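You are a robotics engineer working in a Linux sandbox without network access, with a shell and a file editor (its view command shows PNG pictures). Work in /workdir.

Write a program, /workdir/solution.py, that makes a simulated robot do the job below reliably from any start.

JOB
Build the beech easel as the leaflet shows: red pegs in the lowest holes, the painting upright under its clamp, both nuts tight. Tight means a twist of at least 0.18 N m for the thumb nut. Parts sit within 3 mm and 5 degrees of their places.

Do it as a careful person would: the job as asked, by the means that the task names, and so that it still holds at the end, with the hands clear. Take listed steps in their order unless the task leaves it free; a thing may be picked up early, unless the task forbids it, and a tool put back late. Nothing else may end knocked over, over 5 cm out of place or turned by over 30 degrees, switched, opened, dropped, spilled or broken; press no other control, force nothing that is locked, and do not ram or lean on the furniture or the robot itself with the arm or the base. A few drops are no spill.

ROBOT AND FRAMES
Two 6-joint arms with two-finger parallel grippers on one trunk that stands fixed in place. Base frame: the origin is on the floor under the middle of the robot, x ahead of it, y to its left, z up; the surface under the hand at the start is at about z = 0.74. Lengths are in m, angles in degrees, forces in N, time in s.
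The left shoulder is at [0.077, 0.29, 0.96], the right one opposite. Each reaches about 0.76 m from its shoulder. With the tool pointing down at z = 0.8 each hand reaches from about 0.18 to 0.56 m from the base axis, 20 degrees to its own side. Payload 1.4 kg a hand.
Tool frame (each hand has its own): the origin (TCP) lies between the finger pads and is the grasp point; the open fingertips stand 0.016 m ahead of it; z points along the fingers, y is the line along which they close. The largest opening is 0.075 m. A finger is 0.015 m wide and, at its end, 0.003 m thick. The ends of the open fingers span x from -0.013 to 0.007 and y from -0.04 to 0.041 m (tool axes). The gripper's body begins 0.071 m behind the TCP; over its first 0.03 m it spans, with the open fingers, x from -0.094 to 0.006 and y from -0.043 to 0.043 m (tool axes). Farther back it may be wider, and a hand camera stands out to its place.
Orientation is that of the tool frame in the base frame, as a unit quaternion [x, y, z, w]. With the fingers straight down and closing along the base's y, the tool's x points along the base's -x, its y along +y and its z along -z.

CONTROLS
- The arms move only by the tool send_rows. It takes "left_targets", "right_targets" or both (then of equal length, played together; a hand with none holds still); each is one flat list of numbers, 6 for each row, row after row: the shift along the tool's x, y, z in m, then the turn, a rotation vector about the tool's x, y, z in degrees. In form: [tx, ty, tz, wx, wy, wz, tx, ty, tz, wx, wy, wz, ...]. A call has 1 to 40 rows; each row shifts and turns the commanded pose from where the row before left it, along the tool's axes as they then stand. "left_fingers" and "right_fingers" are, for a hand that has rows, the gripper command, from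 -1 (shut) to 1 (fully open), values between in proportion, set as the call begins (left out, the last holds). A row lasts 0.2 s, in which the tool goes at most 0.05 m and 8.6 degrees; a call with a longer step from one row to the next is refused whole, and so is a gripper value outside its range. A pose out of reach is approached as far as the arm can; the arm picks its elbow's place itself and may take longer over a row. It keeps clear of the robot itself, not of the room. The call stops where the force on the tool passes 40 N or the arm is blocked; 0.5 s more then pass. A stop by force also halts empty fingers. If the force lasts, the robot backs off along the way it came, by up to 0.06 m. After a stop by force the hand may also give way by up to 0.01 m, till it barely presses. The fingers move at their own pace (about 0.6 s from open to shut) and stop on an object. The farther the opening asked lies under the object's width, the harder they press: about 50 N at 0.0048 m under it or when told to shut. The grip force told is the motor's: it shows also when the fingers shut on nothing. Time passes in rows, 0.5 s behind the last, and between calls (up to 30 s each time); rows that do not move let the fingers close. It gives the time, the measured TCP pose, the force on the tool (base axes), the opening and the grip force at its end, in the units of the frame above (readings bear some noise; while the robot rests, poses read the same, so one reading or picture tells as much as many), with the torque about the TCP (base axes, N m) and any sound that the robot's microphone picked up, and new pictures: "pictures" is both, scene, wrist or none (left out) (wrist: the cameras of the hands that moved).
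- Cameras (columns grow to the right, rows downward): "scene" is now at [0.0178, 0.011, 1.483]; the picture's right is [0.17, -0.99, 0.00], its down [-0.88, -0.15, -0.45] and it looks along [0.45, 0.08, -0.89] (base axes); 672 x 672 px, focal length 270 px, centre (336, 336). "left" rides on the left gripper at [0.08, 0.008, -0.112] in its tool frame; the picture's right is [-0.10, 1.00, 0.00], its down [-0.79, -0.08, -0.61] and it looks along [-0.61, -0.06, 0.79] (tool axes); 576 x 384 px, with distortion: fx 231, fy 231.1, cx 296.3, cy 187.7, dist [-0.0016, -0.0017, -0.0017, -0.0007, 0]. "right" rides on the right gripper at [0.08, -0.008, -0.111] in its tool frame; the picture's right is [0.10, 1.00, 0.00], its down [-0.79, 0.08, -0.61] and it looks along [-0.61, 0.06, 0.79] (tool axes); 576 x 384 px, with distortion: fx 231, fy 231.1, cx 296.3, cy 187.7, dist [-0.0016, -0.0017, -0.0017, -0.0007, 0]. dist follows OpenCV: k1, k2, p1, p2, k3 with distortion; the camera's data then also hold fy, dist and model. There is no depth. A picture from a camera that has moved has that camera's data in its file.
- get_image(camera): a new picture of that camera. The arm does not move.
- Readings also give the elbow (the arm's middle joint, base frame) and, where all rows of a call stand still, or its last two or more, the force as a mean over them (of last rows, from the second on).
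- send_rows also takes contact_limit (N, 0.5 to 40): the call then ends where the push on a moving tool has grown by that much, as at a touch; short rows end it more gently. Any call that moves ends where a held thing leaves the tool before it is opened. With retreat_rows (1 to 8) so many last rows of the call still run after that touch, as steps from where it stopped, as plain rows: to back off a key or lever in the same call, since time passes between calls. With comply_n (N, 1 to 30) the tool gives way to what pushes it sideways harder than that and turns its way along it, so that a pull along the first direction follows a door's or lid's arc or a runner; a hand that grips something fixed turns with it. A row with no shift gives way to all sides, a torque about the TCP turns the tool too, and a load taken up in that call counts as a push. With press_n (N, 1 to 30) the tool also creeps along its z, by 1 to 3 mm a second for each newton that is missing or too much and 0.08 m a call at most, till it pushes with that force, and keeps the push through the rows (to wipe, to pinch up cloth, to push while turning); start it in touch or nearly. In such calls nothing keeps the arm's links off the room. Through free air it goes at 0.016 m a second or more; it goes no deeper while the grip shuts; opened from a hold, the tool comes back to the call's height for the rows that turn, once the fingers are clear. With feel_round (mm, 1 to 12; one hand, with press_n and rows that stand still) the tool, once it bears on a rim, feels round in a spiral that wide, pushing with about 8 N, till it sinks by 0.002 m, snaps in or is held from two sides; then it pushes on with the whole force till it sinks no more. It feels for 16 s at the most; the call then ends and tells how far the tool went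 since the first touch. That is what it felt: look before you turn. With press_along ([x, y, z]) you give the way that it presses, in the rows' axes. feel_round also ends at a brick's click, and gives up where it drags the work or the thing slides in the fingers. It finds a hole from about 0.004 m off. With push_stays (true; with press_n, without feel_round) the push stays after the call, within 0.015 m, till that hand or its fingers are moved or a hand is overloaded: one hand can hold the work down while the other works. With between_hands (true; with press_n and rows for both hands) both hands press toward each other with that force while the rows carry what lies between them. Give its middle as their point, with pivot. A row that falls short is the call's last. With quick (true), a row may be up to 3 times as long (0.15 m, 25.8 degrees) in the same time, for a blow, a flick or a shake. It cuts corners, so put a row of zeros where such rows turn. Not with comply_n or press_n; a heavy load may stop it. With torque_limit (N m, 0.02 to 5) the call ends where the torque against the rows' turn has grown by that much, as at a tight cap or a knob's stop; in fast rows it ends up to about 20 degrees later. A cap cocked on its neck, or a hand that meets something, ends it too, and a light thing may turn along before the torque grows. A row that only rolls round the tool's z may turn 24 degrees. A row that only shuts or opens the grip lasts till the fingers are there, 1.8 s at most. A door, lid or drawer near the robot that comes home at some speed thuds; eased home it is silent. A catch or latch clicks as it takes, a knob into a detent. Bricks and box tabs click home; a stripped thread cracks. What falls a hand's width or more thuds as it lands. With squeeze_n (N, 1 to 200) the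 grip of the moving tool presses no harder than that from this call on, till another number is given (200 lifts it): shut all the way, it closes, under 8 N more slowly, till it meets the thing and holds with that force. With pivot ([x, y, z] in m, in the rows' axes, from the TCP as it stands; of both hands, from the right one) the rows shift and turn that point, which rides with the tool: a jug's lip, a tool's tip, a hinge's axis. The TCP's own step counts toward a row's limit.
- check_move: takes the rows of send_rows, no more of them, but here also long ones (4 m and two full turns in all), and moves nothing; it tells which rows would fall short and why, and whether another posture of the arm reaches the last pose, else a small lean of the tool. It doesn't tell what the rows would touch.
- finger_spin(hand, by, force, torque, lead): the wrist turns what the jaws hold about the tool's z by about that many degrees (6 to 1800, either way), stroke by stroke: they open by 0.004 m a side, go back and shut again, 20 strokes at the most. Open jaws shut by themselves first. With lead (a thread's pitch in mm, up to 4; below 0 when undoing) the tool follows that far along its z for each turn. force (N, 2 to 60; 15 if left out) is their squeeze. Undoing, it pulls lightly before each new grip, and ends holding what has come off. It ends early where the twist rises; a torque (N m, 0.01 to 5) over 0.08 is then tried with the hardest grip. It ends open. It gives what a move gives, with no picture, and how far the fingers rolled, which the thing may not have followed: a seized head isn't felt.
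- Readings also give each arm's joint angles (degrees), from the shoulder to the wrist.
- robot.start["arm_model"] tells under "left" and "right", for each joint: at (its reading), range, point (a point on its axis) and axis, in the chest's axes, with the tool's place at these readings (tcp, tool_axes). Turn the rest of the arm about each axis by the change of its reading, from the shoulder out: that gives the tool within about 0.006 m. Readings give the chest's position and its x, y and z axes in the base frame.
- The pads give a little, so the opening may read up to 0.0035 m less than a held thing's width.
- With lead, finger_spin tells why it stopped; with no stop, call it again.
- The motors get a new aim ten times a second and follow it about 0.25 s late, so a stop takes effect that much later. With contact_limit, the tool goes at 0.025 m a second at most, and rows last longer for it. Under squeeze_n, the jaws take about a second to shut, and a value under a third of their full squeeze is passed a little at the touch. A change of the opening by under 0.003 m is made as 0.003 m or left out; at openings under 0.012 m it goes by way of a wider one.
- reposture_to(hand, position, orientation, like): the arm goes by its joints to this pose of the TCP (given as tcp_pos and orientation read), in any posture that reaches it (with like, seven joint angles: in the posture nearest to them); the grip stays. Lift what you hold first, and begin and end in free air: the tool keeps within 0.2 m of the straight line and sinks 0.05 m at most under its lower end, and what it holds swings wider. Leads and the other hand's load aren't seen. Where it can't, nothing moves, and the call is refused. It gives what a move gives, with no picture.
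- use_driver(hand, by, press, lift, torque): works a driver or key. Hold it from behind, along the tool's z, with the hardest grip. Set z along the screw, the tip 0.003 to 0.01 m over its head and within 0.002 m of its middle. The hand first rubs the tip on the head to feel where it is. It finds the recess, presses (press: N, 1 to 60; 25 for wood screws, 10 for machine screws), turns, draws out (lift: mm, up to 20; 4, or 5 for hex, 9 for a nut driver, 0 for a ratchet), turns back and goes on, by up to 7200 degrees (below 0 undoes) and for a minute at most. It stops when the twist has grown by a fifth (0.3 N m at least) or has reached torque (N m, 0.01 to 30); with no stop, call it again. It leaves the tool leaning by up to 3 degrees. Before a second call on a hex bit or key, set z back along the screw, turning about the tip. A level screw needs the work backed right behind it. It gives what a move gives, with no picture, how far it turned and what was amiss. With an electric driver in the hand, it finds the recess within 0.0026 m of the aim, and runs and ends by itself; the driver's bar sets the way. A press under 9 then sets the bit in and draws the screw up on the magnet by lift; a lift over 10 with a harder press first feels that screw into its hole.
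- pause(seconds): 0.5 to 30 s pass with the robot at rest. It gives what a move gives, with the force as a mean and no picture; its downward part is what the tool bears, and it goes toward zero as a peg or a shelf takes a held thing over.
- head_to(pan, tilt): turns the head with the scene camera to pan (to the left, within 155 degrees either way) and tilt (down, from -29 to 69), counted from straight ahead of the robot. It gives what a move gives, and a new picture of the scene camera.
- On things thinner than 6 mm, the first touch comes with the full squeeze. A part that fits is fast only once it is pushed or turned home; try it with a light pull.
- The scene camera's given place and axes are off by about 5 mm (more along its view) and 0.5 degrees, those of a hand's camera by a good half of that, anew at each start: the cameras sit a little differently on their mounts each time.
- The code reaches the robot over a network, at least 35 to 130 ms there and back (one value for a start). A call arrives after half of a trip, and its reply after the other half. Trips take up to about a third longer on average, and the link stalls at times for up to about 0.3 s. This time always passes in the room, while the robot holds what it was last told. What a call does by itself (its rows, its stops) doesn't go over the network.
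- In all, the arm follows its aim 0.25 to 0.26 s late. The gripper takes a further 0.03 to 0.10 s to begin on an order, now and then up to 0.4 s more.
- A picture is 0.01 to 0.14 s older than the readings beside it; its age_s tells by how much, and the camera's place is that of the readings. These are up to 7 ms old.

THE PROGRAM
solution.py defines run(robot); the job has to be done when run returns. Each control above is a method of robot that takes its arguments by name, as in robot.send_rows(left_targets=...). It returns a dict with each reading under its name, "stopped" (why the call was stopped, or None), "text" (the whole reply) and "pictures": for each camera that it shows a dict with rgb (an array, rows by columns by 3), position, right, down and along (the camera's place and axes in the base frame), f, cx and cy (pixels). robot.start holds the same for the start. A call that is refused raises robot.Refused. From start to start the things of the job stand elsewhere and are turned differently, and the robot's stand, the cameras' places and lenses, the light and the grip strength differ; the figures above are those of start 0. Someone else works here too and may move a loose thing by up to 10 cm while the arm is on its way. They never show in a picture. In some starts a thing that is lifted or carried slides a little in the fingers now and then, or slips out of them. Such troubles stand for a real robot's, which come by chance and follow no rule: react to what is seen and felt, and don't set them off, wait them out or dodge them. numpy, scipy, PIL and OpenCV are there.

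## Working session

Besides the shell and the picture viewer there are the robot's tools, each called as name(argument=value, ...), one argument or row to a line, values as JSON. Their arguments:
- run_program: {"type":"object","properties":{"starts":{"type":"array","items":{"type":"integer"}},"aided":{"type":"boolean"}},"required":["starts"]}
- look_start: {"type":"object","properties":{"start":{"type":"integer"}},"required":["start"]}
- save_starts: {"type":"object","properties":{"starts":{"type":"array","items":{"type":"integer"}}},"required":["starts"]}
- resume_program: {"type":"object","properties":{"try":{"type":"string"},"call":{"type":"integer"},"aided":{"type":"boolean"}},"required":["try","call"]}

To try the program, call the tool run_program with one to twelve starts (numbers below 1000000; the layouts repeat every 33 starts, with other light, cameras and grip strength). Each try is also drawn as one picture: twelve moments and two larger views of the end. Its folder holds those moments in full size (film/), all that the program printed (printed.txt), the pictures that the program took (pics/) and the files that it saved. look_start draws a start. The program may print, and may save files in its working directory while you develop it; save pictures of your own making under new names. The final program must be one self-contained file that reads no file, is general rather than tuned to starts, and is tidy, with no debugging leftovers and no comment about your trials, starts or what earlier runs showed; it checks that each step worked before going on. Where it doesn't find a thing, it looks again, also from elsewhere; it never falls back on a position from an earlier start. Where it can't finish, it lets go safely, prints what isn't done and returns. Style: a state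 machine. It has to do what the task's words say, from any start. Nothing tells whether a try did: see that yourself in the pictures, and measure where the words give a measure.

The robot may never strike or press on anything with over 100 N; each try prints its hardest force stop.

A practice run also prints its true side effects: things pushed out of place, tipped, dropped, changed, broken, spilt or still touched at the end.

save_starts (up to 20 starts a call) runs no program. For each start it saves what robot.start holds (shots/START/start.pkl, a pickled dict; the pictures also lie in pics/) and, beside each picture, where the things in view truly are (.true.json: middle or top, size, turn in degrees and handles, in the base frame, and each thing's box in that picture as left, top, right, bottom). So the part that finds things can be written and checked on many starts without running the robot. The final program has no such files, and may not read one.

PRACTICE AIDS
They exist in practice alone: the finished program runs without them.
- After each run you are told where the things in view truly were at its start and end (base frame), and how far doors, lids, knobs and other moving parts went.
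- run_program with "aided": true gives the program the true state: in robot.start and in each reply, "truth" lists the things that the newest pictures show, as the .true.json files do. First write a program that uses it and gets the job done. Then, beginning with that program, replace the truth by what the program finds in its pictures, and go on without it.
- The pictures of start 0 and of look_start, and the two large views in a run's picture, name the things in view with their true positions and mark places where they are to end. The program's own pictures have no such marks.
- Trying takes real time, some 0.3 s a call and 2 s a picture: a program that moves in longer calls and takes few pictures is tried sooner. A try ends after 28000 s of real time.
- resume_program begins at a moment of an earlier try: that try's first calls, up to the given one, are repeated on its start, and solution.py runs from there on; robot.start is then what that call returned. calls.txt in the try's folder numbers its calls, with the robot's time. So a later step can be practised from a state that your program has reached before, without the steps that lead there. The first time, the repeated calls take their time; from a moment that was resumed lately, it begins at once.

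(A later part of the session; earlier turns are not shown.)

```bash
cd /workdir; cat dev/shapes.py dev/parts.py
```

```text
# ---------------------------------------------------------------- shapes
# Surfaces: how red against blue they are (log ratio) and how bright (log), or None where that varies.

SURFACES = {'unknown': (None, None), 'table': (-0.45, -0.2), 'beech': (0.95, 0.1), 'walnut': (0.65, -0.5),
            'red': (1.3, -0.5), 'black': (0.0, -1.2), 'hole': (0.95, -1.1), 'brass': (1.1, None),
            'steel': (0.0, None), 'canvas': (0.1, 0.45), 'picture': (None, None)}
SURFACE_ID = {name: i for i, name in enumerate(SURFACES)}
WARMTH, BRIGHTNESS = np.array([[np.nan if v is None else v for v in s] for s in SURFACES.values()]).T


class Shape:
    """A rigid thing, given in mm: convex solids to cast rays at, and the edges that a picture shows."""

    def __init__(self, surface):
        self.surface = surface
        self.solids, self.lines, self.circles, self.rods, self.corners = [], [], [], [], []

    def solid(self, points, surface=None):
        points = np.array(points, float) * MM
        hull = ConvexHull(points)
        planes = np.array(list({tuple(np.round(e, 5) + 0.0): e for e in hull.equations}.values()))
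        self.solids.append((planes, SURFACE_ID[surface or self.surface]))
        self.corners.append(points[hull.vertices])
        return points, hull

    def hull(self, points, surface=None):
        points, hull = self.solid(points, surface)
        pairs = {tuple(sorted(set(face) & set(hull.simplices[j])))
                 for i, face in enumerate(hull.simplices) for j in hull.neighbors[i]
                 if hull.equations[i, :3] @ hull.equations[j, :3] < 0.995}
        self.lines += [(points[a], points[b]) for a, b in sorted(pairs)]
        return self

    def block(self, boxes, cuts=(), surface=None):
        """The union of boxes less the cuts, each as (x0, x1, y0, y1, z0, z1)."""
        every = np.array(list(boxes) + list(cuts), float).reshape(-1, 3, 2)
        grid = [np.unique(every[:, k]) for k in range(3)]
        full = np.zeros([len(g) + 1 for g in grid], bool)
        for i, box in enumerate(every):
            full[tuple(slice(*(np.searchsorted(grid[k], box[k]) + 1)) for k in range(3))] = i < len(boxes)
        for k in range(3):
            cells = np.moveaxis(full, k, 0).astype(int)
            around = cells[:, 1:, 1:] + cells[:, 1:, :-1] + cells[:, :-1, 1:] + cells[:, :-1, :-1]
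            change = np.diff(around % 2, axis=0)
            u, v = [g for n, g in enumerate(grid) if n != k]
            for i, j in zip(*np.nonzero(change.any(0))):
                for ends in np.nonzero(change[:, i, j])[0].reshape(-1, 2):
                    self.lines.append(tuple(np.insert([u[i], v[j]], k, grid[k][e]) * MM for e in ends))
        while full.any():
            lo = np.argwhere(full)[0]
            hi = lo + 1
            for k in (2, 1, 0):
                while full[tuple(slice(a, b + (n == k)) for n, (a, b) in enumerate(zip(lo, hi)))].all():
                    hi[k] += 1
            full[tuple(slice(a, b) for a, b in zip(lo, hi))] = False
            self.solid(list(itertools.product(*[(g[a - 1], g[b - 1]) for g, a, b in zip(grid, lo, hi)])), surface)
        return self

    def rod(self, a, b, radius, surface=None, rims=(0, 1)):
        a, b = np.array(a, float), np.array(b, float)
        axis = unit(b - a)
        u = np.roll(np.abs(axis), 1)
        v = np.cross(axis, u)
        ring = [radius * (u * math.cos(t) + v * math.sin(t)) for t in np.arange(20) * math.pi / 10]
        self.solid([end + r for end in (a, b) for r in ring], surface)
        self.circles += [((a, b)[k] * MM, u * radius * MM, v * radius * MM) for k in rims]
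        if np.linalg.norm(b - a) > 1:
            self.rods.append((a * MM, b * MM, radius * MM))
        return self

    def disc(self, centre, normal, radius, surface='hole'):
        return self.rod(centre, np.add(centre, np.multiply(normal, 0.05)), radius, surface, rims=(1,))

    def edge(self, points):
        self.lines += list(zip(np.array(points[:-1]) * MM, np.array(points[1:]) * MM))
        return self

    def done(self):
        corners = np.vstack(self.corners)
        self.lo, self.hi = corners.min(0), corners.max(0)
        self.middle, self.radius = (self.lo + self.hi) / 2, np.linalg.norm(self.hi - self.lo) / 2
        self.planes = np.vstack([p for p, _ in self.solids])
        self.first_plane = np.cumsum([0] + [len(p) for p, _ in self.solids[:-1]])
        self.solid_surface = np.array([s for _, s in self.solids])
        return self

    def outline(self, eye, spacing):
        """Points along the edges and along the rods' sides as seen from eye, with tangent and edge number."""
        lines = list(self.lines)
        for a, b, radius in self.rods:
            axis = unit(b - a)
            toward = eye - a - axis * ((eye - a) @ axis)
            cos = radius / (np.linalg.norm(toward) + 1e-9)
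            if cos < 0.9:
                for s in (-1, 1):
                    r = radius * (unit(toward) * cos + s * np.cross(axis, unit(toward)) * math.sqrt(1 - cos * cos))
                    lines.append((a + r, b + r))
        points, tangents, edges = [], [], []
        for k, (a, b) in enumerate(lines):
            n = max(1, int(np.linalg.norm(b - a) / spacing))
            points.append(a + (b - a) * ((np.arange(n) + 1.0) / (n + 1))[:, None])
            tangents.append(np.tile(unit(b - a), (n, 1)))
            edges.append(np.full(n, k))
        for k, (centre, u, v) in enumerate(self.circles):
            n = max(8, int(9 * np.linalg.norm(u) / spacing))
            t = (np.arange(n) * 2 * math.pi / n)[:, None]
            points.append(centre + u * np.cos(t) + v * np.sin(t))
            tangents.append(unit(v * np.cos(t) - u * np.sin(t)))
            edges.append(len(lines) + 4 * k + np.arange(n) * 4 // n)
        return np.vstack(points), np.vstack(tangents), np.concatenate(edges)

    def cast(self, eye, rays):
        """Where unit rays from eye first meet the shape: distance, normal, surface."""
        slope = rays @ self.planes[:, :3].T
        height = self.planes[:, :3] @ eye + self.planes[:, 3]
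        t = -height / np.where(np.abs(slope) < 1e-9, 1e-9, slope)
        entering = np.where(slope < -1e-9, t, -np.inf)
        enter = np.maximum.reduceat(entering, self.first_plane, axis=1)
        leave = np.minimum.reduceat(np.where(slope < -1e-9, np.inf, t), self.first_plane, axis=1)
        enter[(enter > leave) | (enter < 0)] = np.inf
        nearest = enter.argmin(1)
        distance = enter[np.arange(len(rays)), nearest]
        plane = (entering == distance[:, None]).argmax(1)
        return distance, self.planes[plane, :3], self.solid_surface[nearest]


def rectangle(x, y, z):
    return [(i * x, j * y, z) for i in (-1, 1) for j in (-1, 1)]


def corners(box):
    return list(itertools.product(box[0:2], box[2:4], box[4:6]))


# ---------------------------------------------------------------- the easel's parts (mm)
# The easel's frame is its sill's: x to the right, y to the back, z up from the table.

SPAN = 56.0
POSTS_Y = -36.3
HOVER = 0.007


def pair(half_x, *rest):
    """A box at each of the easel's two sides."""
    return [(x - half_x, x + half_x, *rest) for x in (-SPAN, SPAN)]


def place(x, y, z):
    return shift(x * MM, y * MM, z * MM)


@dataclass(eq=False)
class Kind:
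    """A kind of part: its looks, its bulk, where it may be gripped, and where it belongs."""
    name: str
    shape: Shape
    bulk: list
    grips: list
    seats: list
    entry: float
    spins: np.ndarray = None
    rest: np.ndarray = None
    way_in: tuple = (0, 0, -1)
    squeeze: float = 40.0
    round: bool = False
    spot: tuple = (0, 0, 0)
    view: tuple = (0, 0, 0)

    def __post_init__(self):
        self.shape.done()
        self.bulk = np.array(self.bulk, float).reshape(-1, 3, 2) * MM
        self.spins = SAME[None] if self.spins is None else self.spins
        self.rest = SAME if self.rest is None else self.rest
        self.entry *= MM
        self.way_in, self.spot, self.view = np.array(self.way_in, float), np.array(self.spot) * MM, np.array(self.view)


def make_kinds():
    half_turn, any_turn = rz(np.array([0, 180])), rz(np.arange(0, 360, 15))
    sill = Shape('beech').block([(-100, 100, -14, 14, 0, 28)], pair(12.6, -14, 14, 13.9, 28))
    foot = Shape('beech').block([(-12, 12, -83, 83, 0, 28)], [
        (-12, 12, -69.85, -52.65, 15.8, 28), (-12, 12, 38.7, 67.9, 0, 14.3), (-6.3, 6.3, 7.55, 26.45, 5, 28)])
    rail = Shape('beech').block([(-85, 85, -8, 8, 0, 28), (-26, 26, -54, -8, 0, 11.8)], pair(12.6, -8, 8, 0, 12.3))
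    rail.rod((0, -31, 11.8), (0, -31, 20), 20, 'brass').disc((0, -31, 20), UP, 17.7, 'unknown')
    upright = Shape('beech').block([(-6, 6, -9, 9, -21, 0)])
    upright.hull(rectangle(9, 12, 0) + rectangle(9, 12, 196.2) + rectangle(5, 7.7, 200.3))
    upright.rod((0, 0, 200), (0, 0, 222), 2, 'steel', rims=(1,))
    for z, s in itertools.product((22, 44, 66), (-1, 1)):
        upright.disc((0, 12 * s, z), (0, s, 0), 4.1)
    peg = Shape('red').hull([(8.66 * math.cos(t), y, 8.66 * math.sin(t))
                             for t in (np.arange(8) + 0.5) * math.pi / 4 for y in (-16, 0)])
    peg.rod((0, 0, 0), (0, 22, 0), 3.7, rims=(1,))
    ledge_bulk = [(-90, 90, -38, 18, 0, 16), (-90, 90, -38, -32.3, 16, 23)]
    ledge = Shape('beech').block(ledge_bulk, pair(9.8, -12.6, 12.6, 0, 16))
    painting = Shape('canvas').block([(-70, 70, -8, 8, 0, 100)])
    painting.solid(corners((-69.8, 69.8, -8.05, -7.9, 0.2, 99.8)), 'picture')
    painting.solid(corners((-69.8, 69.8, 7.9, 8.05, 0.2, 99.8)), 'unknown')
    clamp = Shape('walnut').block([(-74, 74, -38, 18, 6.3, 22), (-74, 74, -38, -32.5, 0, 6.3),
                                   (-30, 30, 0, 18, 0, 6.3)], pair(9.8, -12.6, 12.6, 6.3, 22))
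    head = Shape('beech').block([(-80, 80, -12, 12, 0, 12)])
    for x in (-SPAN, SPAN):
        head.disc((x, 0, 12), UP, 3.55).disc((x, 0, 0), -UP, 3.55)
    nut = Shape('black').rod((0, 0, 6.4), (0, 0, 19), 13.7).rod((0, 0, 0), (0, 0, 6.4), 7.1, rims=(0,))
    cup = Shape('unknown').rod((0, 0, 0), (0, 0, 34), 16)

    def both(y, z):
        return [place(x, y, z) for x in (-SPAN, SPAN)]

    return [
        Kind('sill', sill, [(-100, 100, -14, 14, 0, 28)],
             [(-43, 43, -14, 14, 0, 28), (69, 100, -14, 14, 0, 28), (-100, -69, -14, 14, 0, 28)], [SAME], 0, half_turn),
        Kind('foot', foot, [(-12, 12, -83, 83, 0, 28)],
             [(-12, 12, -83, 38, 0, 28), (-12, 12, 68, 83, 0, 28)], both(-53.3, 0), 28, spot=(0, 18, 0), view=(0, 1, 0)),
        Kind('dipper rail', rail, [(-85, 85, -8, 8, 0, 28), (-26, 26, -54, -8, 0, 12), (-18, 18, -51, -11, 12, 20)],
             [(-43, 43, -8, 8, 0, 28), (-43, 43, -8, 8, 12, 28), (69, 85, -8, 8, 0, 28), (-85, -69, -8, 8, 0, 28),
              (-26, 26, -54, -14, 0, 12)], [place(0, -114.55, 3.5)], 24.5),
        Kind('upright', upright, [(-6, 6, -9, 9, -21, 0), (-9, 9, -12, 12, 0, 200), (-3, 3, -3, 3, 200, 222)],
             [(-9, 9, -12, 12, 4, 196)], both(POSTS_Y, 28), 21, half_turn, rx(-90),
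             spot=(0, 0, 55), view=(0, 0, -1)),
        Kind('peg', peg, [(-8, 8, -16, 0, -8, 8), (-4, 4, 0, 22, -4, 4)],
             [(-8, 8, -16, -4, -8, 8), (-8, 8, -19, -7, -8, 8)],
             both(POSTS_Y - 12, 50), 22, ry(np.arange(0, 360, 45)), way_in=(0, 1, 0), spot=(0, -8, 0),
             view=(0, 1, 0)),
        Kind('ledge', ledge, ledge_bulk, [(-90, 90, -38, 18, 0, 16)], [place(0, POSTS_Y, 57.8)], 192.2),
        Kind('painting', painting, [(-70, 70, -8, 8, 0, 100)], [(-70, 70, -8, 8, 83, 100)],
             [place(0, POSTS_Y - 21.8, 73.8)], 7, squeeze=20),
        Kind('clamp', clamp, [(-74, 74, -38, 18, 0, 22)], [(-74, 74, -38, 18, 4, 22)],
             [place(0, POSTS_Y, 167.5)], 76.2),
        Kind('head rail', head, [(-80, 80, -12, 12, 0, 12)], [(-80, 80, -12, 12, 0, 12)],
             [place(0, POSTS_Y, 228.2)], 21.8, half_turn),
        Kind('nut', nut, [(-14, 14, -14, 14, 0, 19)], [(-14, 14, -7, 7, 3, 19)], both(POSTS_Y, 240.2), 9.8, any_turn,
             round=True),
        Kind('cup', cup, [(-16, 16, -16, 16, 0, 34)], [(-16, 16, -7, 7, 12, 34)], [place(0, -145.55, 15.3)], 8.2,
             any_turn, squeeze=12, round=True)]


KINDS = {kind.name: kind for kind in make_kinds()}


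# ---------------------------------------------------------------- the gripper (mm, in the tool's frame)

FINGER_Z = np.array([16, 8, 0, -10, -20, -38, -52, -66.0])
FINGER_BACK = np.array([-5, -11, -18, -28, -38, -60, -90, -92.0])
FINGER_OUTSIDE = np.array([2.2, 3.2, 4.5, 7.0, 10.2, 17.2, 21.5, 25.0])
FINGER_FRONT = 7.0
FULL_OPENING = 0.075


def finger_shape():
    """The finger on the side of +y, from its pad."""
    shape = Shape('black')
    rings = [[(x, y, z) for x in (FINGER_FRONT, back) for y in (0, outside)]
             for z, back, outside in zip(FINGER_Z, FINGER_BACK, FINGER_OUTSIDE)]
    for a, b in zip(rings, rings[1:]):
        shape.solid(a + b)
    return shape.edge([ring[1] for ring in rings[-2::-1]] + [ring[0] for ring in rings[:3]]).done()


def palm_shape():
    shape = Shape('black')
    shape.solid(corners((-94, 7, -45, 45, -84, -61)))
    shape.solid(corners((-73, -15, -29, 29, -190, -84)))
    return shape.done()


FINGER, PALM = finger_shape(), palm_shape()
MIRROR = np.diag([1.0, -1.0, 1.0, 1.0])
TABLE = Shape('table').block([(100, 1100, -700, 700, -30, -0.1)]).done()
```

```bash
cd /workdir; cat dev/eye.py dev/belief.py
```

```text
# ---------------------------------------------------------------- pictures

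class Picture:
    """One camera picture with its lens."""

    def __init__(self, data):
        self.rgb = np.ascontiguousarray(data['rgb'][:, :, :3]).astype(np.float32)
        self.height, self.width = self.rgb.shape[:2]
        self.f = np.array([data['f'], data.get('fy', data['f'])])
        self.centre = np.array([data['cx'], data['cy']]) - 0.5
        self.dist = np.array(data.get('dist', np.zeros(5)), float)
        axes = Rotation.from_matrix(np.c_[data['right'], data['down'], data['along']]).as_matrix()
        self.read_pose = at(data['position'], axes)
        self.dark = 0.06 * float(self.rgb.mean()) + 2.0

    def project(self, points):
        """Pixels of points given in the camera's frame."""
        p = points[..., :2] / np.maximum(points[..., 2:], 1e-3)
        x, y = p[..., 0], p[..., 1]
        r2 = np.minimum(x * x + y * y, 4.0)
        k1, k2, p1, p2, k3 = self.dist
        radial = 1 + r2 * (k1 + r2 * (k2 + r2 * k3))
        return np.stack([x * radial + 2 * p1 * x * y + p2 * (r2 + 2 * x * x),
                         y * radial + 2 * p2 * x * y + p1 * (r2 + 2 * y * y)], -1) * self.f + self.centre

    def inside(self, pixels, border=3):
        return ((pixels >= border) & (pixels <= [self.width - 1 - border, self.height - 1 - border])).all(-1)

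    def sample(self, pixels, image=None):
        if not pixels.size:
            return np.zeros(pixels.shape[:-1] + (3,), np.float32)
        pixels = pixels.astype(np.float32)
        return cv2.remap(self.rgb if image is None else image, pixels[..., 0], pixels[..., 1], cv2.INTER_LINEAR,
                         borderMode=cv2.BORDER_REPLICATE)

    def tones(self, rgb):
        """Warmth (red against blue) and brightness, both as logarithms."""
        rgb = np.maximum(rgb, 0) + self.dark
        return np.log(rgb[..., 0] / rgb[..., 2]), np.log(rgb @ np.float32([0.3, 0.55, 0.15]))


def cast(things, eye, rays):
    """First meeting of rays with things (shape, pose): distance, normal, surface and the thing's number."""
    n = len(rays)
    distance, normal = np.full(n, np.inf), np.tile(UP, (n, 1))
    surface, owner = np.zeros(n, int), np.full(n, -1)
    for k, (shape, T) in enumerate(things):
        origin, local = T[:3, :3].T @ (eye - T[:3, 3]), rays @ T[:3, :3]
        with np.errstate(divide='ignore', invalid='ignore'):
            a, b = (shape.lo - 1e-5 - origin) / local, (shape.hi + 1e-5 - origin) / local
        enter, leave = np.minimum(a, b).max(1), np.maximum(a, b).min(1)
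        near = np.nonzero((enter <= leave) & (leave > 0) & (enter < distance))[0]
        if len(near):
            d, nrm, s = shape.cast(origin, local[near])
            first = d < distance[near]
            hit = near[first]
            distance[hit], normal[hit], surface[hit], owner[hit] = d[first], nrm[first] @ T[:3, :3].T, s[first], k
    return distance, normal, surface, owner


class Edges:
    """The edge points of some things that a picture should show, and the steps in colour found across each."""

    def __init__(self, picture, camera, things, wanted, spacing=4.0):
        self.picture, self.camera = picture, camera
        eye, f = camera[:3, 3], picture.f[0]
        rows = [np.zeros((0, 11))]
        for k in wanted:
            shape, T = things[k]
            if not shape.lines and not shape.circles:
                continue
            local_eye = apply(inv(T), eye)
            away = max(np.linalg.norm(local_eye - np.clip(local_eye, shape.lo, shape.hi)), 0.06)
            p, t, e = shape.outline(local_eye, spacing * away / f)
            rows.append(np.c_[apply(T, p), t @ T[:3, :3].T, p, e + 1000 * k, np.full(len(p), k)])
        rows = np.vstack(rows)
        seen = apply(inv(camera), rows[:, :3])
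        rows = rows[(seen[:, 2] > 0.02) & picture.inside(picture.project(seen), 4)]
        ray = rows[:, :3] - eye
        away = np.linalg.norm(ray, axis=1)
        across = np.cross(ray, rows[:, 3:6]) / away[:, None]
        broad = np.linalg.norm(across, axis=1)
        across = unit(across)
        depth = ray @ camera[:3, 2]
        aside = across * (1.5 * depth / f)[:, None]
        met = cast(things, eye, unit(np.vstack([ray, ray - aside, ray + aside])))
        distance, normal, surface, owner = [m.reshape(3, len(rows), *m.shape[1:]) for m in met]
        front = (owner[1:] != rows[:, 10]) & (distance[1:] < away - 0.004)
        warmth, light = WARMTH[surface[1:]], BRIGHTNESS[surface[1:]] + 0.5 * (normal[1:, :, 2] - 1)
        alike = (surface[1] == surface[2]) & ((normal[1] * normal[2]).sum(1) > 0.93)
        keep = ((distance[0] > away - 0.0006) & (broad > 0.25) & ~front.any(0) & ~alike
                & (owner[1:] == rows[:, 10]).any(0))
        rows, self.warmth, self.light = rows[keep], warmth[:, keep], light[:, keep]
        self.point, self.local = rows[:, :3], rows[:, 6:9]
        with np.errstate(invalid='ignore'):
            bold = (np.abs(np.diff(self.warmth, axis=0)) > 0.7) | (np.abs(np.diff(self.light, axis=0)) > 0.7)
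        self.plain = np.where(bold[0], 1.0, 0.35)
        self.edge, self.thing = rows[:, 9].astype(int), rows[:, 10].astype(int)
        self.pixel = self.pixels(self.point)
        along = unit(self.pixels(self.point + 1e-4 * rows[:, 3:6]) - self.pixel)
        self.normal = along[:, ::-1] * [1, -1]
        self.gain = np.stack([((self.pixels(self.point + 1e-5 * e) - self.pixel) * self.normal).sum(1) / 1e-5
                              for e in np.eye(3)], 1)
        side = np.sign((self.gain * across[keep]).sum(1))[:, None]
        self.normal, self.gain = self.normal * side, self.gain * side

    def pixels(self, points):
        return self.picture.project(apply(inv(self.camera), points))

    def search(self, reach):
        """Scores the colour steps within reach pixels of each point against the step expected there."""
        t = np.arange(-2 * int(reach) - 6, 2 * int(reach) + 7) / 2.0
        line = self.pixel[:, None] + t[:, None] * self.normal[:, None]
        along = (self.normal[:, ::-1] * [1, -1])[:, None]
        rgb = sum(self.picture.sample(line + s * along) for s in (-1.2, 0.0, 1.2)) / 3
        slope = (rgb[:, 6:-4] - rgb[:, 4:-6]) + 0.7 * (rgb[:, 7:-3] - rgb[:, 3:-7])
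        slope = np.linalg.norm(slope + 0.7 * slope.mean(-1, keepdims=True), axis=-1)
        a, b, c = slope[:, :-2], slope[:, 1:-1], slope[:, 2:]
        peak = (b > a) & (b >= c) & self.picture.inside(line[:, 6:-6], 2)
        place = t[6:-6] + 0.25 * (a - c) / np.minimum(a - 2 * b + c, -1e-6)
        before = self.picture.tones((rgb[:, 1:-11] + rgb[:, 2:-10] + rgb[:, 3:-9]) / 3)
        after = self.picture.tones((rgb[:, 9:-3] + rgb[:, 10:-2] + rgb[:, 11:-1]) / 3)
        warmer, brighter = after[0] - before[0], after[1] - before[1]
        want_warmer, want_brighter = [(v[1] - v[0])[:, None] for v in (self.warmth, self.light)]
        with np.errstate(invalid='ignore', divide='ignore'):
            by_colour = np.clip(warmer / want_warmer * 2.2 - 0.2, 0, 1)
            by_light = np.where(np.abs(want_brighter) > 0.22, np.clip(brighter * np.sign(want_brighter) / 0.2 - 0.2, 0, 1),
                                0.6 * np.clip(np.hypot(brighter, 0.5 * warmer) / 0.2 - 0.3, 0, 1))
            score = np.where(np.abs(want_warmer) > 0.7, by_colour, by_light)
            for tone, want in zip((before[0], after[0]), self.warmth):
                score = score * np.nan_to_num(np.clip((0.95 - np.abs(tone - want[:, None])) / 0.35, 0, 1), nan=1.0)
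        strongest = maximum_filter1d(b, 9, axis=1)
        score = np.where(peak, score * np.clip(2.5 * b / (strongest + 1e-6) - 1.25, 0, 1), 0.0)
        best = np.argsort(-score, axis=1)[:, :min(8, 2 + int(reach) // 3)]
        self.score, self.place = np.take_along_axis(score, best, 1), np.take_along_axis(place, best, 1)
        self.place = np.where(self.score > 0, self.place, 0.0)
        return self

    def match(self, moved, width):
        """For points moved by so many pixels: where their edges lie, and how sure that is (0 to 1)."""
        like = self.score * np.exp(-0.5 * ((self.place - moved[:, None]) / width) ** 2)
        sharp = like ** 3
        sure = like.max(1)
        return (sharp * self.place).sum(1) / (sharp.sum(1) + 1e-30), sure


# ---------------------------------------------------------------- what is known, and how well
# One Kalman filter holds the errors of the joint readings, the cameras' mounts and the parts' poses.

def spread(shift_mm, turn_degrees):
    return np.r_[np.ones(3) * shift_mm * MM, np.radians(np.ones(3) * turn_degrees)]


def on_table(shift_mm, turn_degrees):
    return spread((shift_mm, shift_mm, 0.05), (0.05, 0.05, turn_degrees))


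class Belief:
    def __init__(self):
        self.mean, self.covariance = np.zeros(0), np.zeros((0, 0))

    def grow(self, n):
        self.mean, self.covariance = np.pad(self.mean, (0, n)), np.pad(self.covariance, (0, n))
        return np.arange(len(self.mean) - n, len(self.mean))

    def fade(self, slots, keep, noise):
        """Keeps a share of what is known of some numbers and adds noise to them."""
        scale = np.ones(len(self.mean))
        scale[slots] = keep
        self.mean = self.mean * scale
        self.covariance = self.covariance * np.outer(scale, scale)
        self.covariance[slots, slots] += np.square(noise)

    def root(self):
        values, vectors = np.linalg.eigh(self.covariance)
        return vectors * np.sqrt(np.maximum(values, 0))


class Frame:
    """A pose within a parent frame (or in the base frame), uncertain by a twist about a pivot."""

    def __init__(self, belief):
        self.belief, self.slots = belief, belief.grow(6)
        self.parent, self.nominal, self.pivot, self.spread = None, SAME, np.zeros(3), np.zeros(6)

    def fix(self, parent, nominal, doubt, pivot=None):
        self.parent, self.nominal, self.spread = parent, nominal, doubt
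        self.pivot = nominal[:3, 3] if pivot is None else pivot
        self.belief.fade(self.slots, 0, doubt)
        return self

    def stir(self, doubt):
        self.belief.fade(self.slots, 1, doubt)

    def local(self):
        return about(self.pivot, twisted(self.belief.mean[self.slots])) @ self.nominal

    def pose(self):
        return self.parent.pose() @ self.local() if self.parent else self.local()

    def jacobian(self):
        """How each number of the state moves this frame, as twists about the base's origin."""
        J = self.parent.jacobian() if self.parent else np.zeros((6, len(self.belief.mean)))
        T = self.parent.pose() if self.parent else SAME
        axes, pivot = T[:3, :3], apply(T, self.pivot + self.belief.mean[self.slots[:3]])
        J[:, self.slots] = np.block([[axes, np.cross(pivot, axes.T).T], [np.zeros((3, 3)), axes]])
        return J


class Tool:
    """A hand's true frame: its joint readings are off by a steady part and by one that changes as it moves."""
    STEADY = np.radians([1.7, 1.8, 1.8, 1.8, 1.8, 1.8])
    CHANGING = np.radians([0.25, 0.25, 0.3, 0.35, 0.35, 0.4])

    def __init__(self, belief, hand, readings):
        self.belief, self.hand, self.readings = belief, hand, readings
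        self.steady, self.changing = belief.grow(6), belief.grow(6)
        belief.fade(self.steady, 0, self.STEADY)
        belief.fade(self.changing, 0, self.CHANGING)

    def moved(self, readings):
        keep = math.exp(-max(norm(readings - self.readings) - 0.1, 0) / 25)
        self.belief.fade(self.changing, keep, self.CHANGING * math.sqrt(1 - keep * keep))
        self.readings = readings

    def offset(self):
        return np.degrees(self.belief.mean[self.steady] + self.belief.mean[self.changing])

    def angles(self):
        return self.readings + self.offset()

    def pose(self):
        return fk(self.hand, self.angles())

    def jacobian(self):
        J = np.zeros((6, len(self.belief.mean)))
        J[:, self.steady] = J[:, self.changing] = joint_twists(self.hand, self.angles())
        return J


class Fit:
    """Moves the state so that the edges of some things fall on the edges in a picture.

    The scenery is a function that gives all things as (shape, pose, frame); the chosen frames are fitted.
    """

    def __init__(self, picture, camera, scenery, chosen):
        self.picture, self.camera, self.scenery, self.chosen = picture, camera, scenery, chosen
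        self.belief = belief = camera.belief
        prior, root = belief.mean, belief.root()
        self.step, self.information, doubt = np.zeros(len(prior)), np.eye(len(prior)), None
        for _ in range(6):
            edges, rows = self.edges(7.0 if doubt is None or doubt > 3 else 4.0)
            if len(rows) < 5:
                break
            rows = rows @ root
            now = float(np.percentile(norm(rows), 85))
            doubt = now if doubt is None else min(now, doubt)
            moved = self.improve(edges, rows, doubt, doubt / now)
            belief.mean = prior + root @ self.step
            if doubt < 1.0 and moved < 0.6:
                break
            doubt = max(doubt / 3, min(moved / 4, doubt * 0.9))
        self.mean, self.covariance = belief.mean, root @ np.linalg.solve(self.information, root.T)
        self.seen, self.support = self.judge()
        belief.mean = prior

    def edges(self, spacing):
        things = self.scenery()
        wanted = [k for k, thing in enumerate(things) if thing[2] in self.chosen]
        edges = Edges(self.picture, self.camera.pose(), [thing[:2] for thing in things], wanted, spacing)
        self.owners = [thing[2] for thing in things]
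        rows, own = np.zeros((len(edges.point), len(self.belief.mean))), self.camera.jacobian()
        for k in np.unique(edges.thing):
            its = edges.thing == k
            gain = edges.gain[its]
            rows[its] = np.c_[gain, np.cross(edges.point[its], gain)] @ (things[k][2].jacobian() - own)
        return edges, rows

    def improve(self, edges, rows, doubt, share):
        """One round: a sampled search where the doubt (pixels) is large, then weighted least squares."""
        reach, width = int(np.clip(3 * doubt + 3, 4, 48)), float(np.clip(doubt / 3, 0.9, 5.0))
        edges.search(reach)
        change = self.sample(edges, rows, reach, width, share) if doubt > 1.5 else np.zeros(len(self.step))
        _, edge, count = np.unique(edges.edge, return_inverse=True, return_counts=True)
        bias = 0.15 ** 2 + (0.12 * MM * norm(edges.gain)) ** 2
        for width in (width * 1.3, width, width, width):
            found, sure = edges.match(rows @ change, width)
            weight = sure / ((0.45 * width) ** 2 + count[edge] * (bias + (0.25 * (width - 0.9)) ** 2))
            self.information = np.eye(len(change)) + (rows.T * weight) @ rows
            change = np.linalg.solve(self.information, (rows.T * weight) @ found - self.step)
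        self.step = self.step + change
        return float(np.percentile(np.abs(rows @ change), 90))

    def sample(self, edges, rows, reach, width, share):
        values, vectors = np.linalg.eigh(rows.T @ rows / len(rows))
        modes = vectors[:, -int(np.clip((np.sqrt(np.abs(values)) * share > 0.25 * width).sum(), 1, 6)):]
        moves = (rows @ modes)[::len(rows) // 500 + 1].astype(np.float32)
        grid = np.arange(-2 * reach, 2 * reach + 1) / 2
        like = (edges.score[..., None] * np.exp(-0.5 * ((edges.place[..., None] - grid) / width) ** 2)).max(1)
        like = like[::len(rows) // 500 + 1]
        random = np.random.default_rng(0)
        mean, covariance = np.zeros(modes.shape[1]), np.eye(modes.shape[1]) * share ** 2 * 1.3
        for _ in range(4):
            tried = np.vstack([mean, random.multivariate_normal(mean, covariance, 700)]).astype(np.float32)
            index = np.clip(np.rint(2 * tried @ moves.T).astype(int) + 2 * reach, 0, 4 * reach)
            score = like[np.arange(len(like)), index].mean(1) - 0.004 * ((tried + self.step @ modes) ** 2).sum(1)
            best = tried[np.argsort(-score)[:20]]
            mean, covariance = best[0], np.atleast_2d(np.cov(best.T)) * 1.2 + 1e-9 * np.eye(len(mean))
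        return modes @ mean

    def judge(self):
        """For each chosen frame: how many edge points should show, and what share of them does."""
        edges, _ = self.edges(4.0)
        sure = edges.search(3).match(np.zeros(len(edges.point)), 1.0)[1]
        seen, support = {}, {}
        for frame in self.chosen:
            its = np.isin(edges.thing, [k for k, owner in enumerate(self.owners) if owner is frame])
            seen[frame] = float(edges.plain[its].sum())
            support[frame] = float(sure[its] @ edges.plain[its] / (seen[frame] + 1e-9))
        self.final = edges
        return seen, support

    def accept(self):
        self.belief.mean, self.belief.covariance = self.mean, self.covariance
```

```bash
cd /workdir; cat dev/world.py dev/space.py dev/grasps.py
```

```text
# ---------------------------------------------------------------- the world as believed

def read_pose(reply, hand):
    return at(reply[hand + '_tcp_pos'], Rotation.from_quat(reply[hand + '_orientation']).as_matrix())


def read_angles(reply, hand):
    """The six joint readings, with their rounding evened out by the read pose."""
    q = np.array(reply[hand + '_joint angles'])[[0, 1, 3, 4, 5, 6]]
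    T, J = fk(hand, q), joint_twists(hand, q)
    J = np.vstack([T[:3, :3].T @ (J[:3] + np.cross(J[3:].T, T[:3, 3]).T), T[:3, :3].T @ J[3:]])
    weight = np.repeat([3.5, 0.9], 3)
    wanted = np.r_[twist(T, read_pose(reply, hand)) * weight, np.zeros(6)]
    return q + np.degrees(np.linalg.lstsq(np.vstack([J * weight[:, None], np.eye(6)]), wanted, rcond=None)[0])


class Part(Frame):
    """One part: loose on the table, in a hand or built in, once it has been found."""

    def __init__(self, belief, kind):
        super().__init__(belief)
        self.kind, self.found, self.seat = kind, False, None

    def lay(self, T, doubt):
        self.found, self.seat = True, None
        self.fix(None, T, doubt, apply(T, self.kind.shape.middle))

    def middle(self):
        return apply(self.pose(), self.kind.shape.middle)

    def loose(self):
        return self.found and self.seat is None and self.parent is None


class World:
    def __init__(self, start):
        self.belief = Belief()
        self.tools = {hand: Tool(self.belief, hand, read_angles(start, hand)) for hand in HANDS}
        self.opening = {hand: start[hand + '_opening'] for hand in HANDS}
        self.cameras = {'scene': Frame(self.belief)}
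        for hand in HANDS:
            mount = inv(read_pose(start, hand)) @ Picture(start['pictures'][hand]).read_pose
            self.cameras[hand] = Frame(self.belief).fix(self.tools[hand], mount, spread(2.2, 0.3))
        self.parts = [Part(self.belief, kind) for kind in KINDS.values() for _ in kind.seats]
        self.sill = self.parts[0]
        self.furniture, self.table = Obstacles(), np.zeros((2, 2))

    def table_room(self, points):
        """How far points lie within the table's edges."""
        return np.minimum(points[..., :2] - self.table[0], self.table[1] - points[..., :2]).min(-1)

    def read(self, reply):
        for hand in HANDS:
            self.tools[hand].moved(read_angles(reply, hand))
            self.opening[hand] = reply[hand + '_opening']

    def aim_head(self, picture):
        self.cameras['scene'].fix(None, picture.read_pose, spread(5, 0.5))

    def held(self, hand):
        return next((part for part in self.parts if part.found and part.parent is self.tools[hand]), None)

    def scenery(self):
        things = [(TABLE, shift(z=TABLE_Z), None)]
        things += [(part.kind.shape, part.pose(), part) for part in self.parts if part.found]
        for hand, tool in self.tools.items():
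            T, pad = tool.pose(), shift(y=self.opening[hand] / 2)
            things += [(FINGER, T @ pad, tool), (FINGER, T @ MIRROR @ pad, tool), (PALM, T, None)]
        return things

    def fit(self, picture, camera, chosen):
        return Fit(picture, self.cameras[camera], self.scenery, chosen)


# ---------------------------------------------------------------- room to move
# The robot and what it carries are balls (x, y, z, radius); obstacles are boxes.

FAR = 0.05
ROBOT_BOXES = [(-80, 165, -410, 410, 820, 890), (-50, 50, -50, 50, 890, 1600)]


def steps(a, b, stride):
    return np.linspace(a, b, max(2, math.ceil(abs(b - a) / stride) + 1))


def finger_balls():
    balls = []
    for z in np.r_[16, 11, 6, 0:-67:-7.3]:
        back, outside = [np.interp(-z, -FINGER_Z, side) for side in (FINGER_BACK, FINGER_OUTSIDE)]
        radius = float(np.clip(-z / 15, 0, 2))
        balls += [(x, y, z, radius) for x in steps(back, FINGER_FRONT, 9) for y in (0, outside)]
        balls += [(x, outside / 2, z, radius) for x in (back, FINGER_FRONT) if outside > 10]
    return np.array(balls) * MM


def palm_balls(hand):
    balls = [(x, y, -74, 13) for x in steps(-83, -5, 12) for y in steps(-32, 32, 12)]
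    balls += [(-80, 0, -94, 20), (86, 8 * SIDE[hand], -119, 20)] + [(-44, 0, z, 33) for z in (-100, -122, -144, -166)]
    return np.array(balls + [(x, 8 * SIDE[hand], -125, 8) for x in steps(-15, 70, 9)]) * MM


FINGER_BALLS = finger_balls()
PALM_BALLS = {hand: palm_balls(hand) for hand in HANDS}
LINK_BALLS = {0: np.array([(0, 0, z, 0.042) for z in steps(0.1, 0.22, 0.04)] + [(0, 0, 0.264, 0.06)]),
              1: np.array([(-0.06, 0, z, 0.04) for z in steps(0.02, 0.245, 0.035)]),
              2: np.array([(-0.06, 0, 0.074, 0.042), (-0.05, 0, 0.03, 0.036)])}


def hand_balls(hand, opening):
    finger = FINGER_BALLS + [0, opening / 2, 0, 0]
    return np.vstack([finger, finger * [1, -1, 1, 1], PALM_BALLS[hand]])


def part_balls(kind, stride=0.009):
    """Points along the edges of a part's bulk."""
    points = []
    for box in kind.bulk:
        for k in range(3):
            points += list(itertools.product(*[steps(*box[i], stride) if i == k else box[i] for i in range(3)]))
    return np.pad(np.array(points), ((0, 0), (0, 1)))


def carried(T, balls):
    centres = apply(T, balls[:, :3])
    return np.concatenate([centres, np.broadcast_to(balls[:, 3:], centres.shape[:-1] + (1,))], -1)


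def arm_balls(frames):
    return np.concatenate([carried(frames[k], balls) for k, balls in LINK_BALLS.items()], -2)


class Obstacles:
    """Boxes, each with its owner."""

    def __init__(self):
        self.boxes = []

    def add(self, T, bulk, owner=None, round=False):
        for box in bulk:
            centre, half = T @ at(box.mean(1)), (box[:, 1] - box[:, 0]) / 2
            reach = np.abs(centre[:3, :3]) @ half + FAR
            self.boxes.append((inv(centre), half, round, centre[:3, 3] - reach, centre[:3, 3] + reach, owner))
        return self

    def add_part(self, kind, T, owner=None):
        return self.add(T, kind.bulk, owner, kind.round)

    def distances(self, balls):
        """For a stack of sets of balls, the distance of each set from each box, up to FAR."""
        result = np.full((len(balls), len(self.boxes)), FAR)
        columns = np.ascontiguousarray(np.moveaxis(balls, -1, 0), np.float32)
        low, high = (columns[:3] - columns[3]).min(2).T, (columns[:3] + columns[3]).max(2).T
        for k, (into, half, round, box_low, box_high, _) in enumerate(self.boxes):
            near = np.nonzero(((low < box_high) & (high > box_low)).all(1))[0]
            if len(near):
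                some = columns[:, near].reshape(4, -1)
                p = np.abs(np.float32(into[:3, :3]) @ some[:3] + np.float32(into[:3, 3:]))
                if round:
                    p[0], p[1] = np.hypot(p[0], p[1]), 0
                p -= np.float32(half[:, None])
                inside = np.minimum(np.maximum(np.maximum(p[0], p[1]), p[2]), 0)
                outside = np.sqrt(np.square(np.maximum(p, 0)).sum(0))
                result[near, k] = np.minimum((inside + outside - some[3]).reshape(len(near), -1).min(1), FAR)
        return result

    def clearance(self, balls):
        return self.distances(balls).min(1, initial=FAR)

    def touched(self, balls, margin):
        near = self.distances(balls).min(0) < margin
        return list(dict.fromkeys(box[-1] for box, hit in zip(self.boxes, near) if hit))


ROBOT = Obstacles().add(SAME, np.array(ROBOT_BOXES).reshape(-1, 3, 2) * MM + np.array([-0.008, 0.008]))


def over_table(balls, table_z=TABLE_Z):
    return (balls[..., 2] - balls[..., 3]).min(-1) - table_z


class Space:
    """How much room one arm has, with a given grip and load, among obstacles and beside the other arm."""

    def __init__(self, hand, opening, obstacles, load=None, other=None):
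        self.hand, self.obstacles, self.other = hand, obstacles, other
        self.balls = hand_balls(hand, opening)
        if load is not None:
            self.balls = np.vstack([self.balls, load])

    def bodies(self, q):
        frames = link_frames(self.hand, q)
        return carried(frames[-1], self.balls), arm_balls(frames)

    def clearance(self, q, table_weight=1.0):
        if len(q) > 200:
            return np.concatenate([self.clearance(q[i:i + 200], table_weight) for i in range(0, len(q), 200)])
        hand, arm = self.bodies(q)
        room = [over_table(hand) * table_weight] + [o.clearance(balls) for o in (self.obstacles, ROBOT) for balls in (hand, arm)]
        coarse = np.concatenate([hand[:, ::4], hand[:, 2 * len(FINGER_BALLS):][:, :len(PALM_BALLS[self.hand])], arm], 1)
        room.append(self.apart(coarse[:, :-arm.shape[1]], np.array([[*SHOULDER[self.hand], 0.09]])))
        if self.other is not None:
            room.append(self.apart(coarse, self.other) - 0.015)
        return np.min(room, 0)

    @staticmethod
    def apart(balls, others):
        square = (np.square(balls[..., :3]).sum(-1)[..., None] + np.square(others[:, :3]).sum(-1)
                  - 2 * balls[..., :3] @ others[:, :3].T)
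        return (np.sqrt(np.maximum(square, 0)) - balls[..., 3:] - others[:, 3]).min((1, 2))

    def path(self, start, goal, offset):
        """Joint waypoints from start to goal that keep well clear, or None."""
        ends = np.array([start, goal])
        room_at_ends = np.minimum(self.clearance(ends), 0.03) - 0.002
        weight = np.array([1.3, 1.3, 1.0, 0.7, 0.6, 0.4])
        low, high = np.maximum(ends.min(0) - 45, LIMITS[:, 0] + offset + [0, 0, 8, 3, 14, 3]), \
            np.minimum(ends.max(0) + 45, LIMITS[:, 1] + offset - [0, 0, 3, 3, 14, 3])
        random = np.random.default_rng(0)

        def free_share(a, b, wanted):
            share = np.linspace(0, 1, int(norm((b - a) * weight) / 2.0) + 2)[1:]
            q = a + (b - a) * share[:, None]
            needed = (room_at_ends + 0.0012 * np.maximum(norm((q[:, None] - ends) * weight) - 3, 0)).min(1)
            blocked = np.nonzero(self.clearance(q) < np.minimum(needed, wanted))[0]
            return 1.0 if not len(blocked) else 0.0 if blocked[0] < 2 else share[blocked[0] - 2]

        def extend(tree, target, wanted):
            nearest = min(tree, key=lambda way: norm((way[-1] - target) * weight))
            share = free_share(nearest[-1], target, wanted)
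            if share > 0:
                tree.append(nearest + [nearest[-1] + (target - nearest[-1]) * share])
            return share

        def shorten(way, wanted):
            for _ in range(30 if len(way) > 2 else 0):
                i, j = sorted(random.integers(0, len(way) - 1, 2))
                a, b = [way[k] + (way[k + 1] - way[k]) * random.uniform() for k in (i, j)]
                if i < j and free_share(a, b, wanted) == 1:
                    way = way[:i + 1] + [a, b] + way[j + 1:]
            kept = [0]
            while kept[-1] < len(way) - 1:
                kept.append(next((j for j in range(len(way) - 1, kept[-1] + 1, -1)
                                  if free_share(way[kept[-1]], way[j], wanted) == 1), kept[-1] + 1))
            return [way[k] for k in kept]

        for wanted, tries in ((0.028, 150), (0.014, 400)):
            trees = [[start]], [[goal]]
            if free_share(start, goal, wanted) == 1:
                return [start, goal]
            for n in range(tries):
                one, two = trees[n % 2], trees[1 - n % 2]
                target = random.uniform(low, high)
                if n % 4 < 2:
                    target = np.clip(one[random.integers(len(one))][-1] + random.normal(0, 12, 6), low, high)
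                if extend(one, target, wanted) > 0 and extend(two, one[-1][-1], wanted) == 1:
                    return shorten(trees[0][-1] + trees[1][-1][-2::-1], wanted)
        return None


# ---------------------------------------------------------------- grasps

@dataclass
class Grasps:
    """Tool poses in a part's frame, with the width gripped, the fingers' overlap and a cost."""
    poses: np.ndarray
    width: np.ndarray
    overlap: np.ndarray
    cost: np.ndarray

    def __getitem__(self, which):
        return Grasps(self.poses[which], self.width[which], self.overlap[which], self.cost[which])


@functools.cache
def grasps_of(name, up):
    """The ways to take a part from above when its axis `up` (a tuple) points up."""
    kind, up = KINDS[name], np.array(up, float)
    upward = int(np.abs(up).argmax())
    pitch = np.r_[-55:56:5.0]
    rows = []
    for box, across, flip in itertools.product(np.array(kind.grips, float).reshape(-1, 3, 2) * MM, range(3), (1, -1)):
        width, along = np.ptp(box[across]), 3 - upward - across
        if across == upward or width > 0.06 or (kind.round and (across == 1 or flip < 0)):
            continue
        bottom, top = np.sort(box[upward] * up[upward])
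        tip = max(bottom + 0.003, top - 0.023)
        y = np.eye(3)[across] * flip
        level = at(np.zeros(3), np.c_[np.cross(y, -up), y, -up])
        inset = max(np.ptp(box[along]) / 2 - 0.008, 0)
        for offset in np.linspace(-inset, inset, 2 * int(inset / 0.009 + 0.5) + 1):
            point = box.mean(1) + np.eye(3)[along] * offset
            point[upward] = 0
            height = tip + 0.007 * np.cos(np.radians(pitch)) + 0.006 * np.abs(np.sin(np.radians(pitch)))
            poses = at(point + up * height[:, None]) @ level @ ry(pitch) @ shift(z=-0.009)
            cost = (np.square((point[along] - kind.spot[along]) / 0.045) + np.square(pitch / 35)
                    + 1.5 * (level[:3, 0] @ kind.view < -0.5) + 1.5 * (top - tip < 0.0091 < kind.shape.hi[2] - 0.006))
            overlap = ((kind.bulk * up[:, None]).max() - tip) / np.cos(np.radians(pitch))
            rows.append((poses, np.full(len(pitch), width), overlap, cost))
    if not rows:
        return None
    grasps = Grasps(*[np.concatenate(column) for column in zip(*rows)])
    lying = resting(kind, tuple(up))
    room, _ = hand_room('left', lying @ grasps.poses, grasps.width, Obstacles().add_part(kind, lying))
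    return grasps[np.isfinite(room_cost(room))]


def resting(kind, up):
    """The pose of a part that lies on the table with its middle over the origin and the given axis up."""
    up = np.array(up, float)
    x = np.roll(np.abs(up), 1)
    T = at(np.zeros(3), np.array([x, np.cross(up, x), up]))
    box = apply(T, [kind.shape.lo, kind.shape.hi])
    return shift(*-box.mean(0)[:2], TABLE_Z - box[:, 2].min()) @ T


def upward_axis(T):
    k = int(np.abs(T[2, :3]).argmax())
    return tuple(np.eye(3)[k] * np.sign(T[2, k]) + 0.0)


def hand_room(hand, poses, width, obstacles, table_z=TABLE_Z, slack=(0.014, 0.009)):
    """The room that the opened hand has at some poses, and by how much it is best opened there."""
    room = np.zeros((len(slack), len(poses)))
    for w, (k, extra) in itertools.product(np.unique(width), enumerate(slack)):
        balls = hand_balls(hand, min(w + extra, FULL_OPENING))
        for some in np.array_split(np.nonzero(width == w)[0], len(poses) // 200 + 1):
            if len(some):
                placed = carried(poses[some], balls)
                room[k, some] = np.minimum(obstacles.clearance(placed), over_table(placed, table_z) * 2)
    return room.max(0), np.array(slack)[room.argmax(0)]


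def room_cost(room):
    return np.where(room > 0.0028, np.square(np.maximum(0.007 - room, 0) / 0.003), np.inf)


def reach_cost(hand, poses, offset):
    """Poses (..., n, 4, 4) that an arm is to pass through: what it costs that they are near its limits."""
    q = ik(hand, poses)
    margin = joint_margin(q - offset).min(-1)
    smooth = np.nan_to_num(np.abs(np.diff(q, axis=-2)).max((-1, -2), initial=0), nan=99) < 50
    return np.where((margin > 3) & smooth, np.square(np.maximum(12 - margin, 0) / 7), np.inf)


def seats_before(kind, seat):
    """The parts that may be on the easel when this one goes on, with their seats."""
    kinds = list(KINDS.values())
    return [(other, T) for other in kinds[:kinds.index(kind) + 1] for k, T in enumerate(other.seats)
            if other is not kind or k != seat]


@dataclass
class Fittings:
    """Ways to put a part in its seat: grasp, spin, the tool's poses on the way (easel's frame), cost, opening."""
    grasp: np.ndarray
    spin: np.ndarray
    poses: np.ndarray
    cost: np.ndarray
    slack: np.ndarray


@functools.cache
def fittings_of(name, up, seat, hand):
    kind, grasps = KINDS[name], grasps_of(name, up)
    spin, grasp = [a.ravel() for a in np.indices((len(kind.spins), len(grasps.cost)))]
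    seated = kind.seats[seat] @ kind.spins[spin] @ grasps.poses[grasp]
    obstacles, with_part = Obstacles(), Obstacles().add_part(kind, kind.seats[seat])
    for other, T in seats_before(kind, seat):
        obstacles.add_part(other, T)
    with_part.boxes += obstacles.boxes
    room, slack = hand_room(hand, seated, grasps.width[grasp], with_part, 0.0)
    keep = np.isfinite(room_cost(room))
    spin, grasp, seated, room, slack = spin[keep], grasp[keep], seated[keep], room[keep], slack[keep]
    way = [at(-kind.way_in * back) @ seated for back in steps(0, kind.entry + HOVER, 0.015)]
    out = seated @ shift(z=-grasps.overlap[grasp] - 0.006)
    for poses in way[1:] + [out]:
        room = np.minimum(room, hand_room(hand, poses, grasps.width[grasp], obstacles, 0.0, (0.012,))[0] + 0.001)
    cost = room_cost(room) + grasps.cost[grasp]
    keep = np.isfinite(cost)
    poses = np.stack([way[-1], way[len(way) // 2], seated, out], 1)
    return Fittings(grasp[keep], spin[keep], poses[keep], cost[keep], slack[keep])
```

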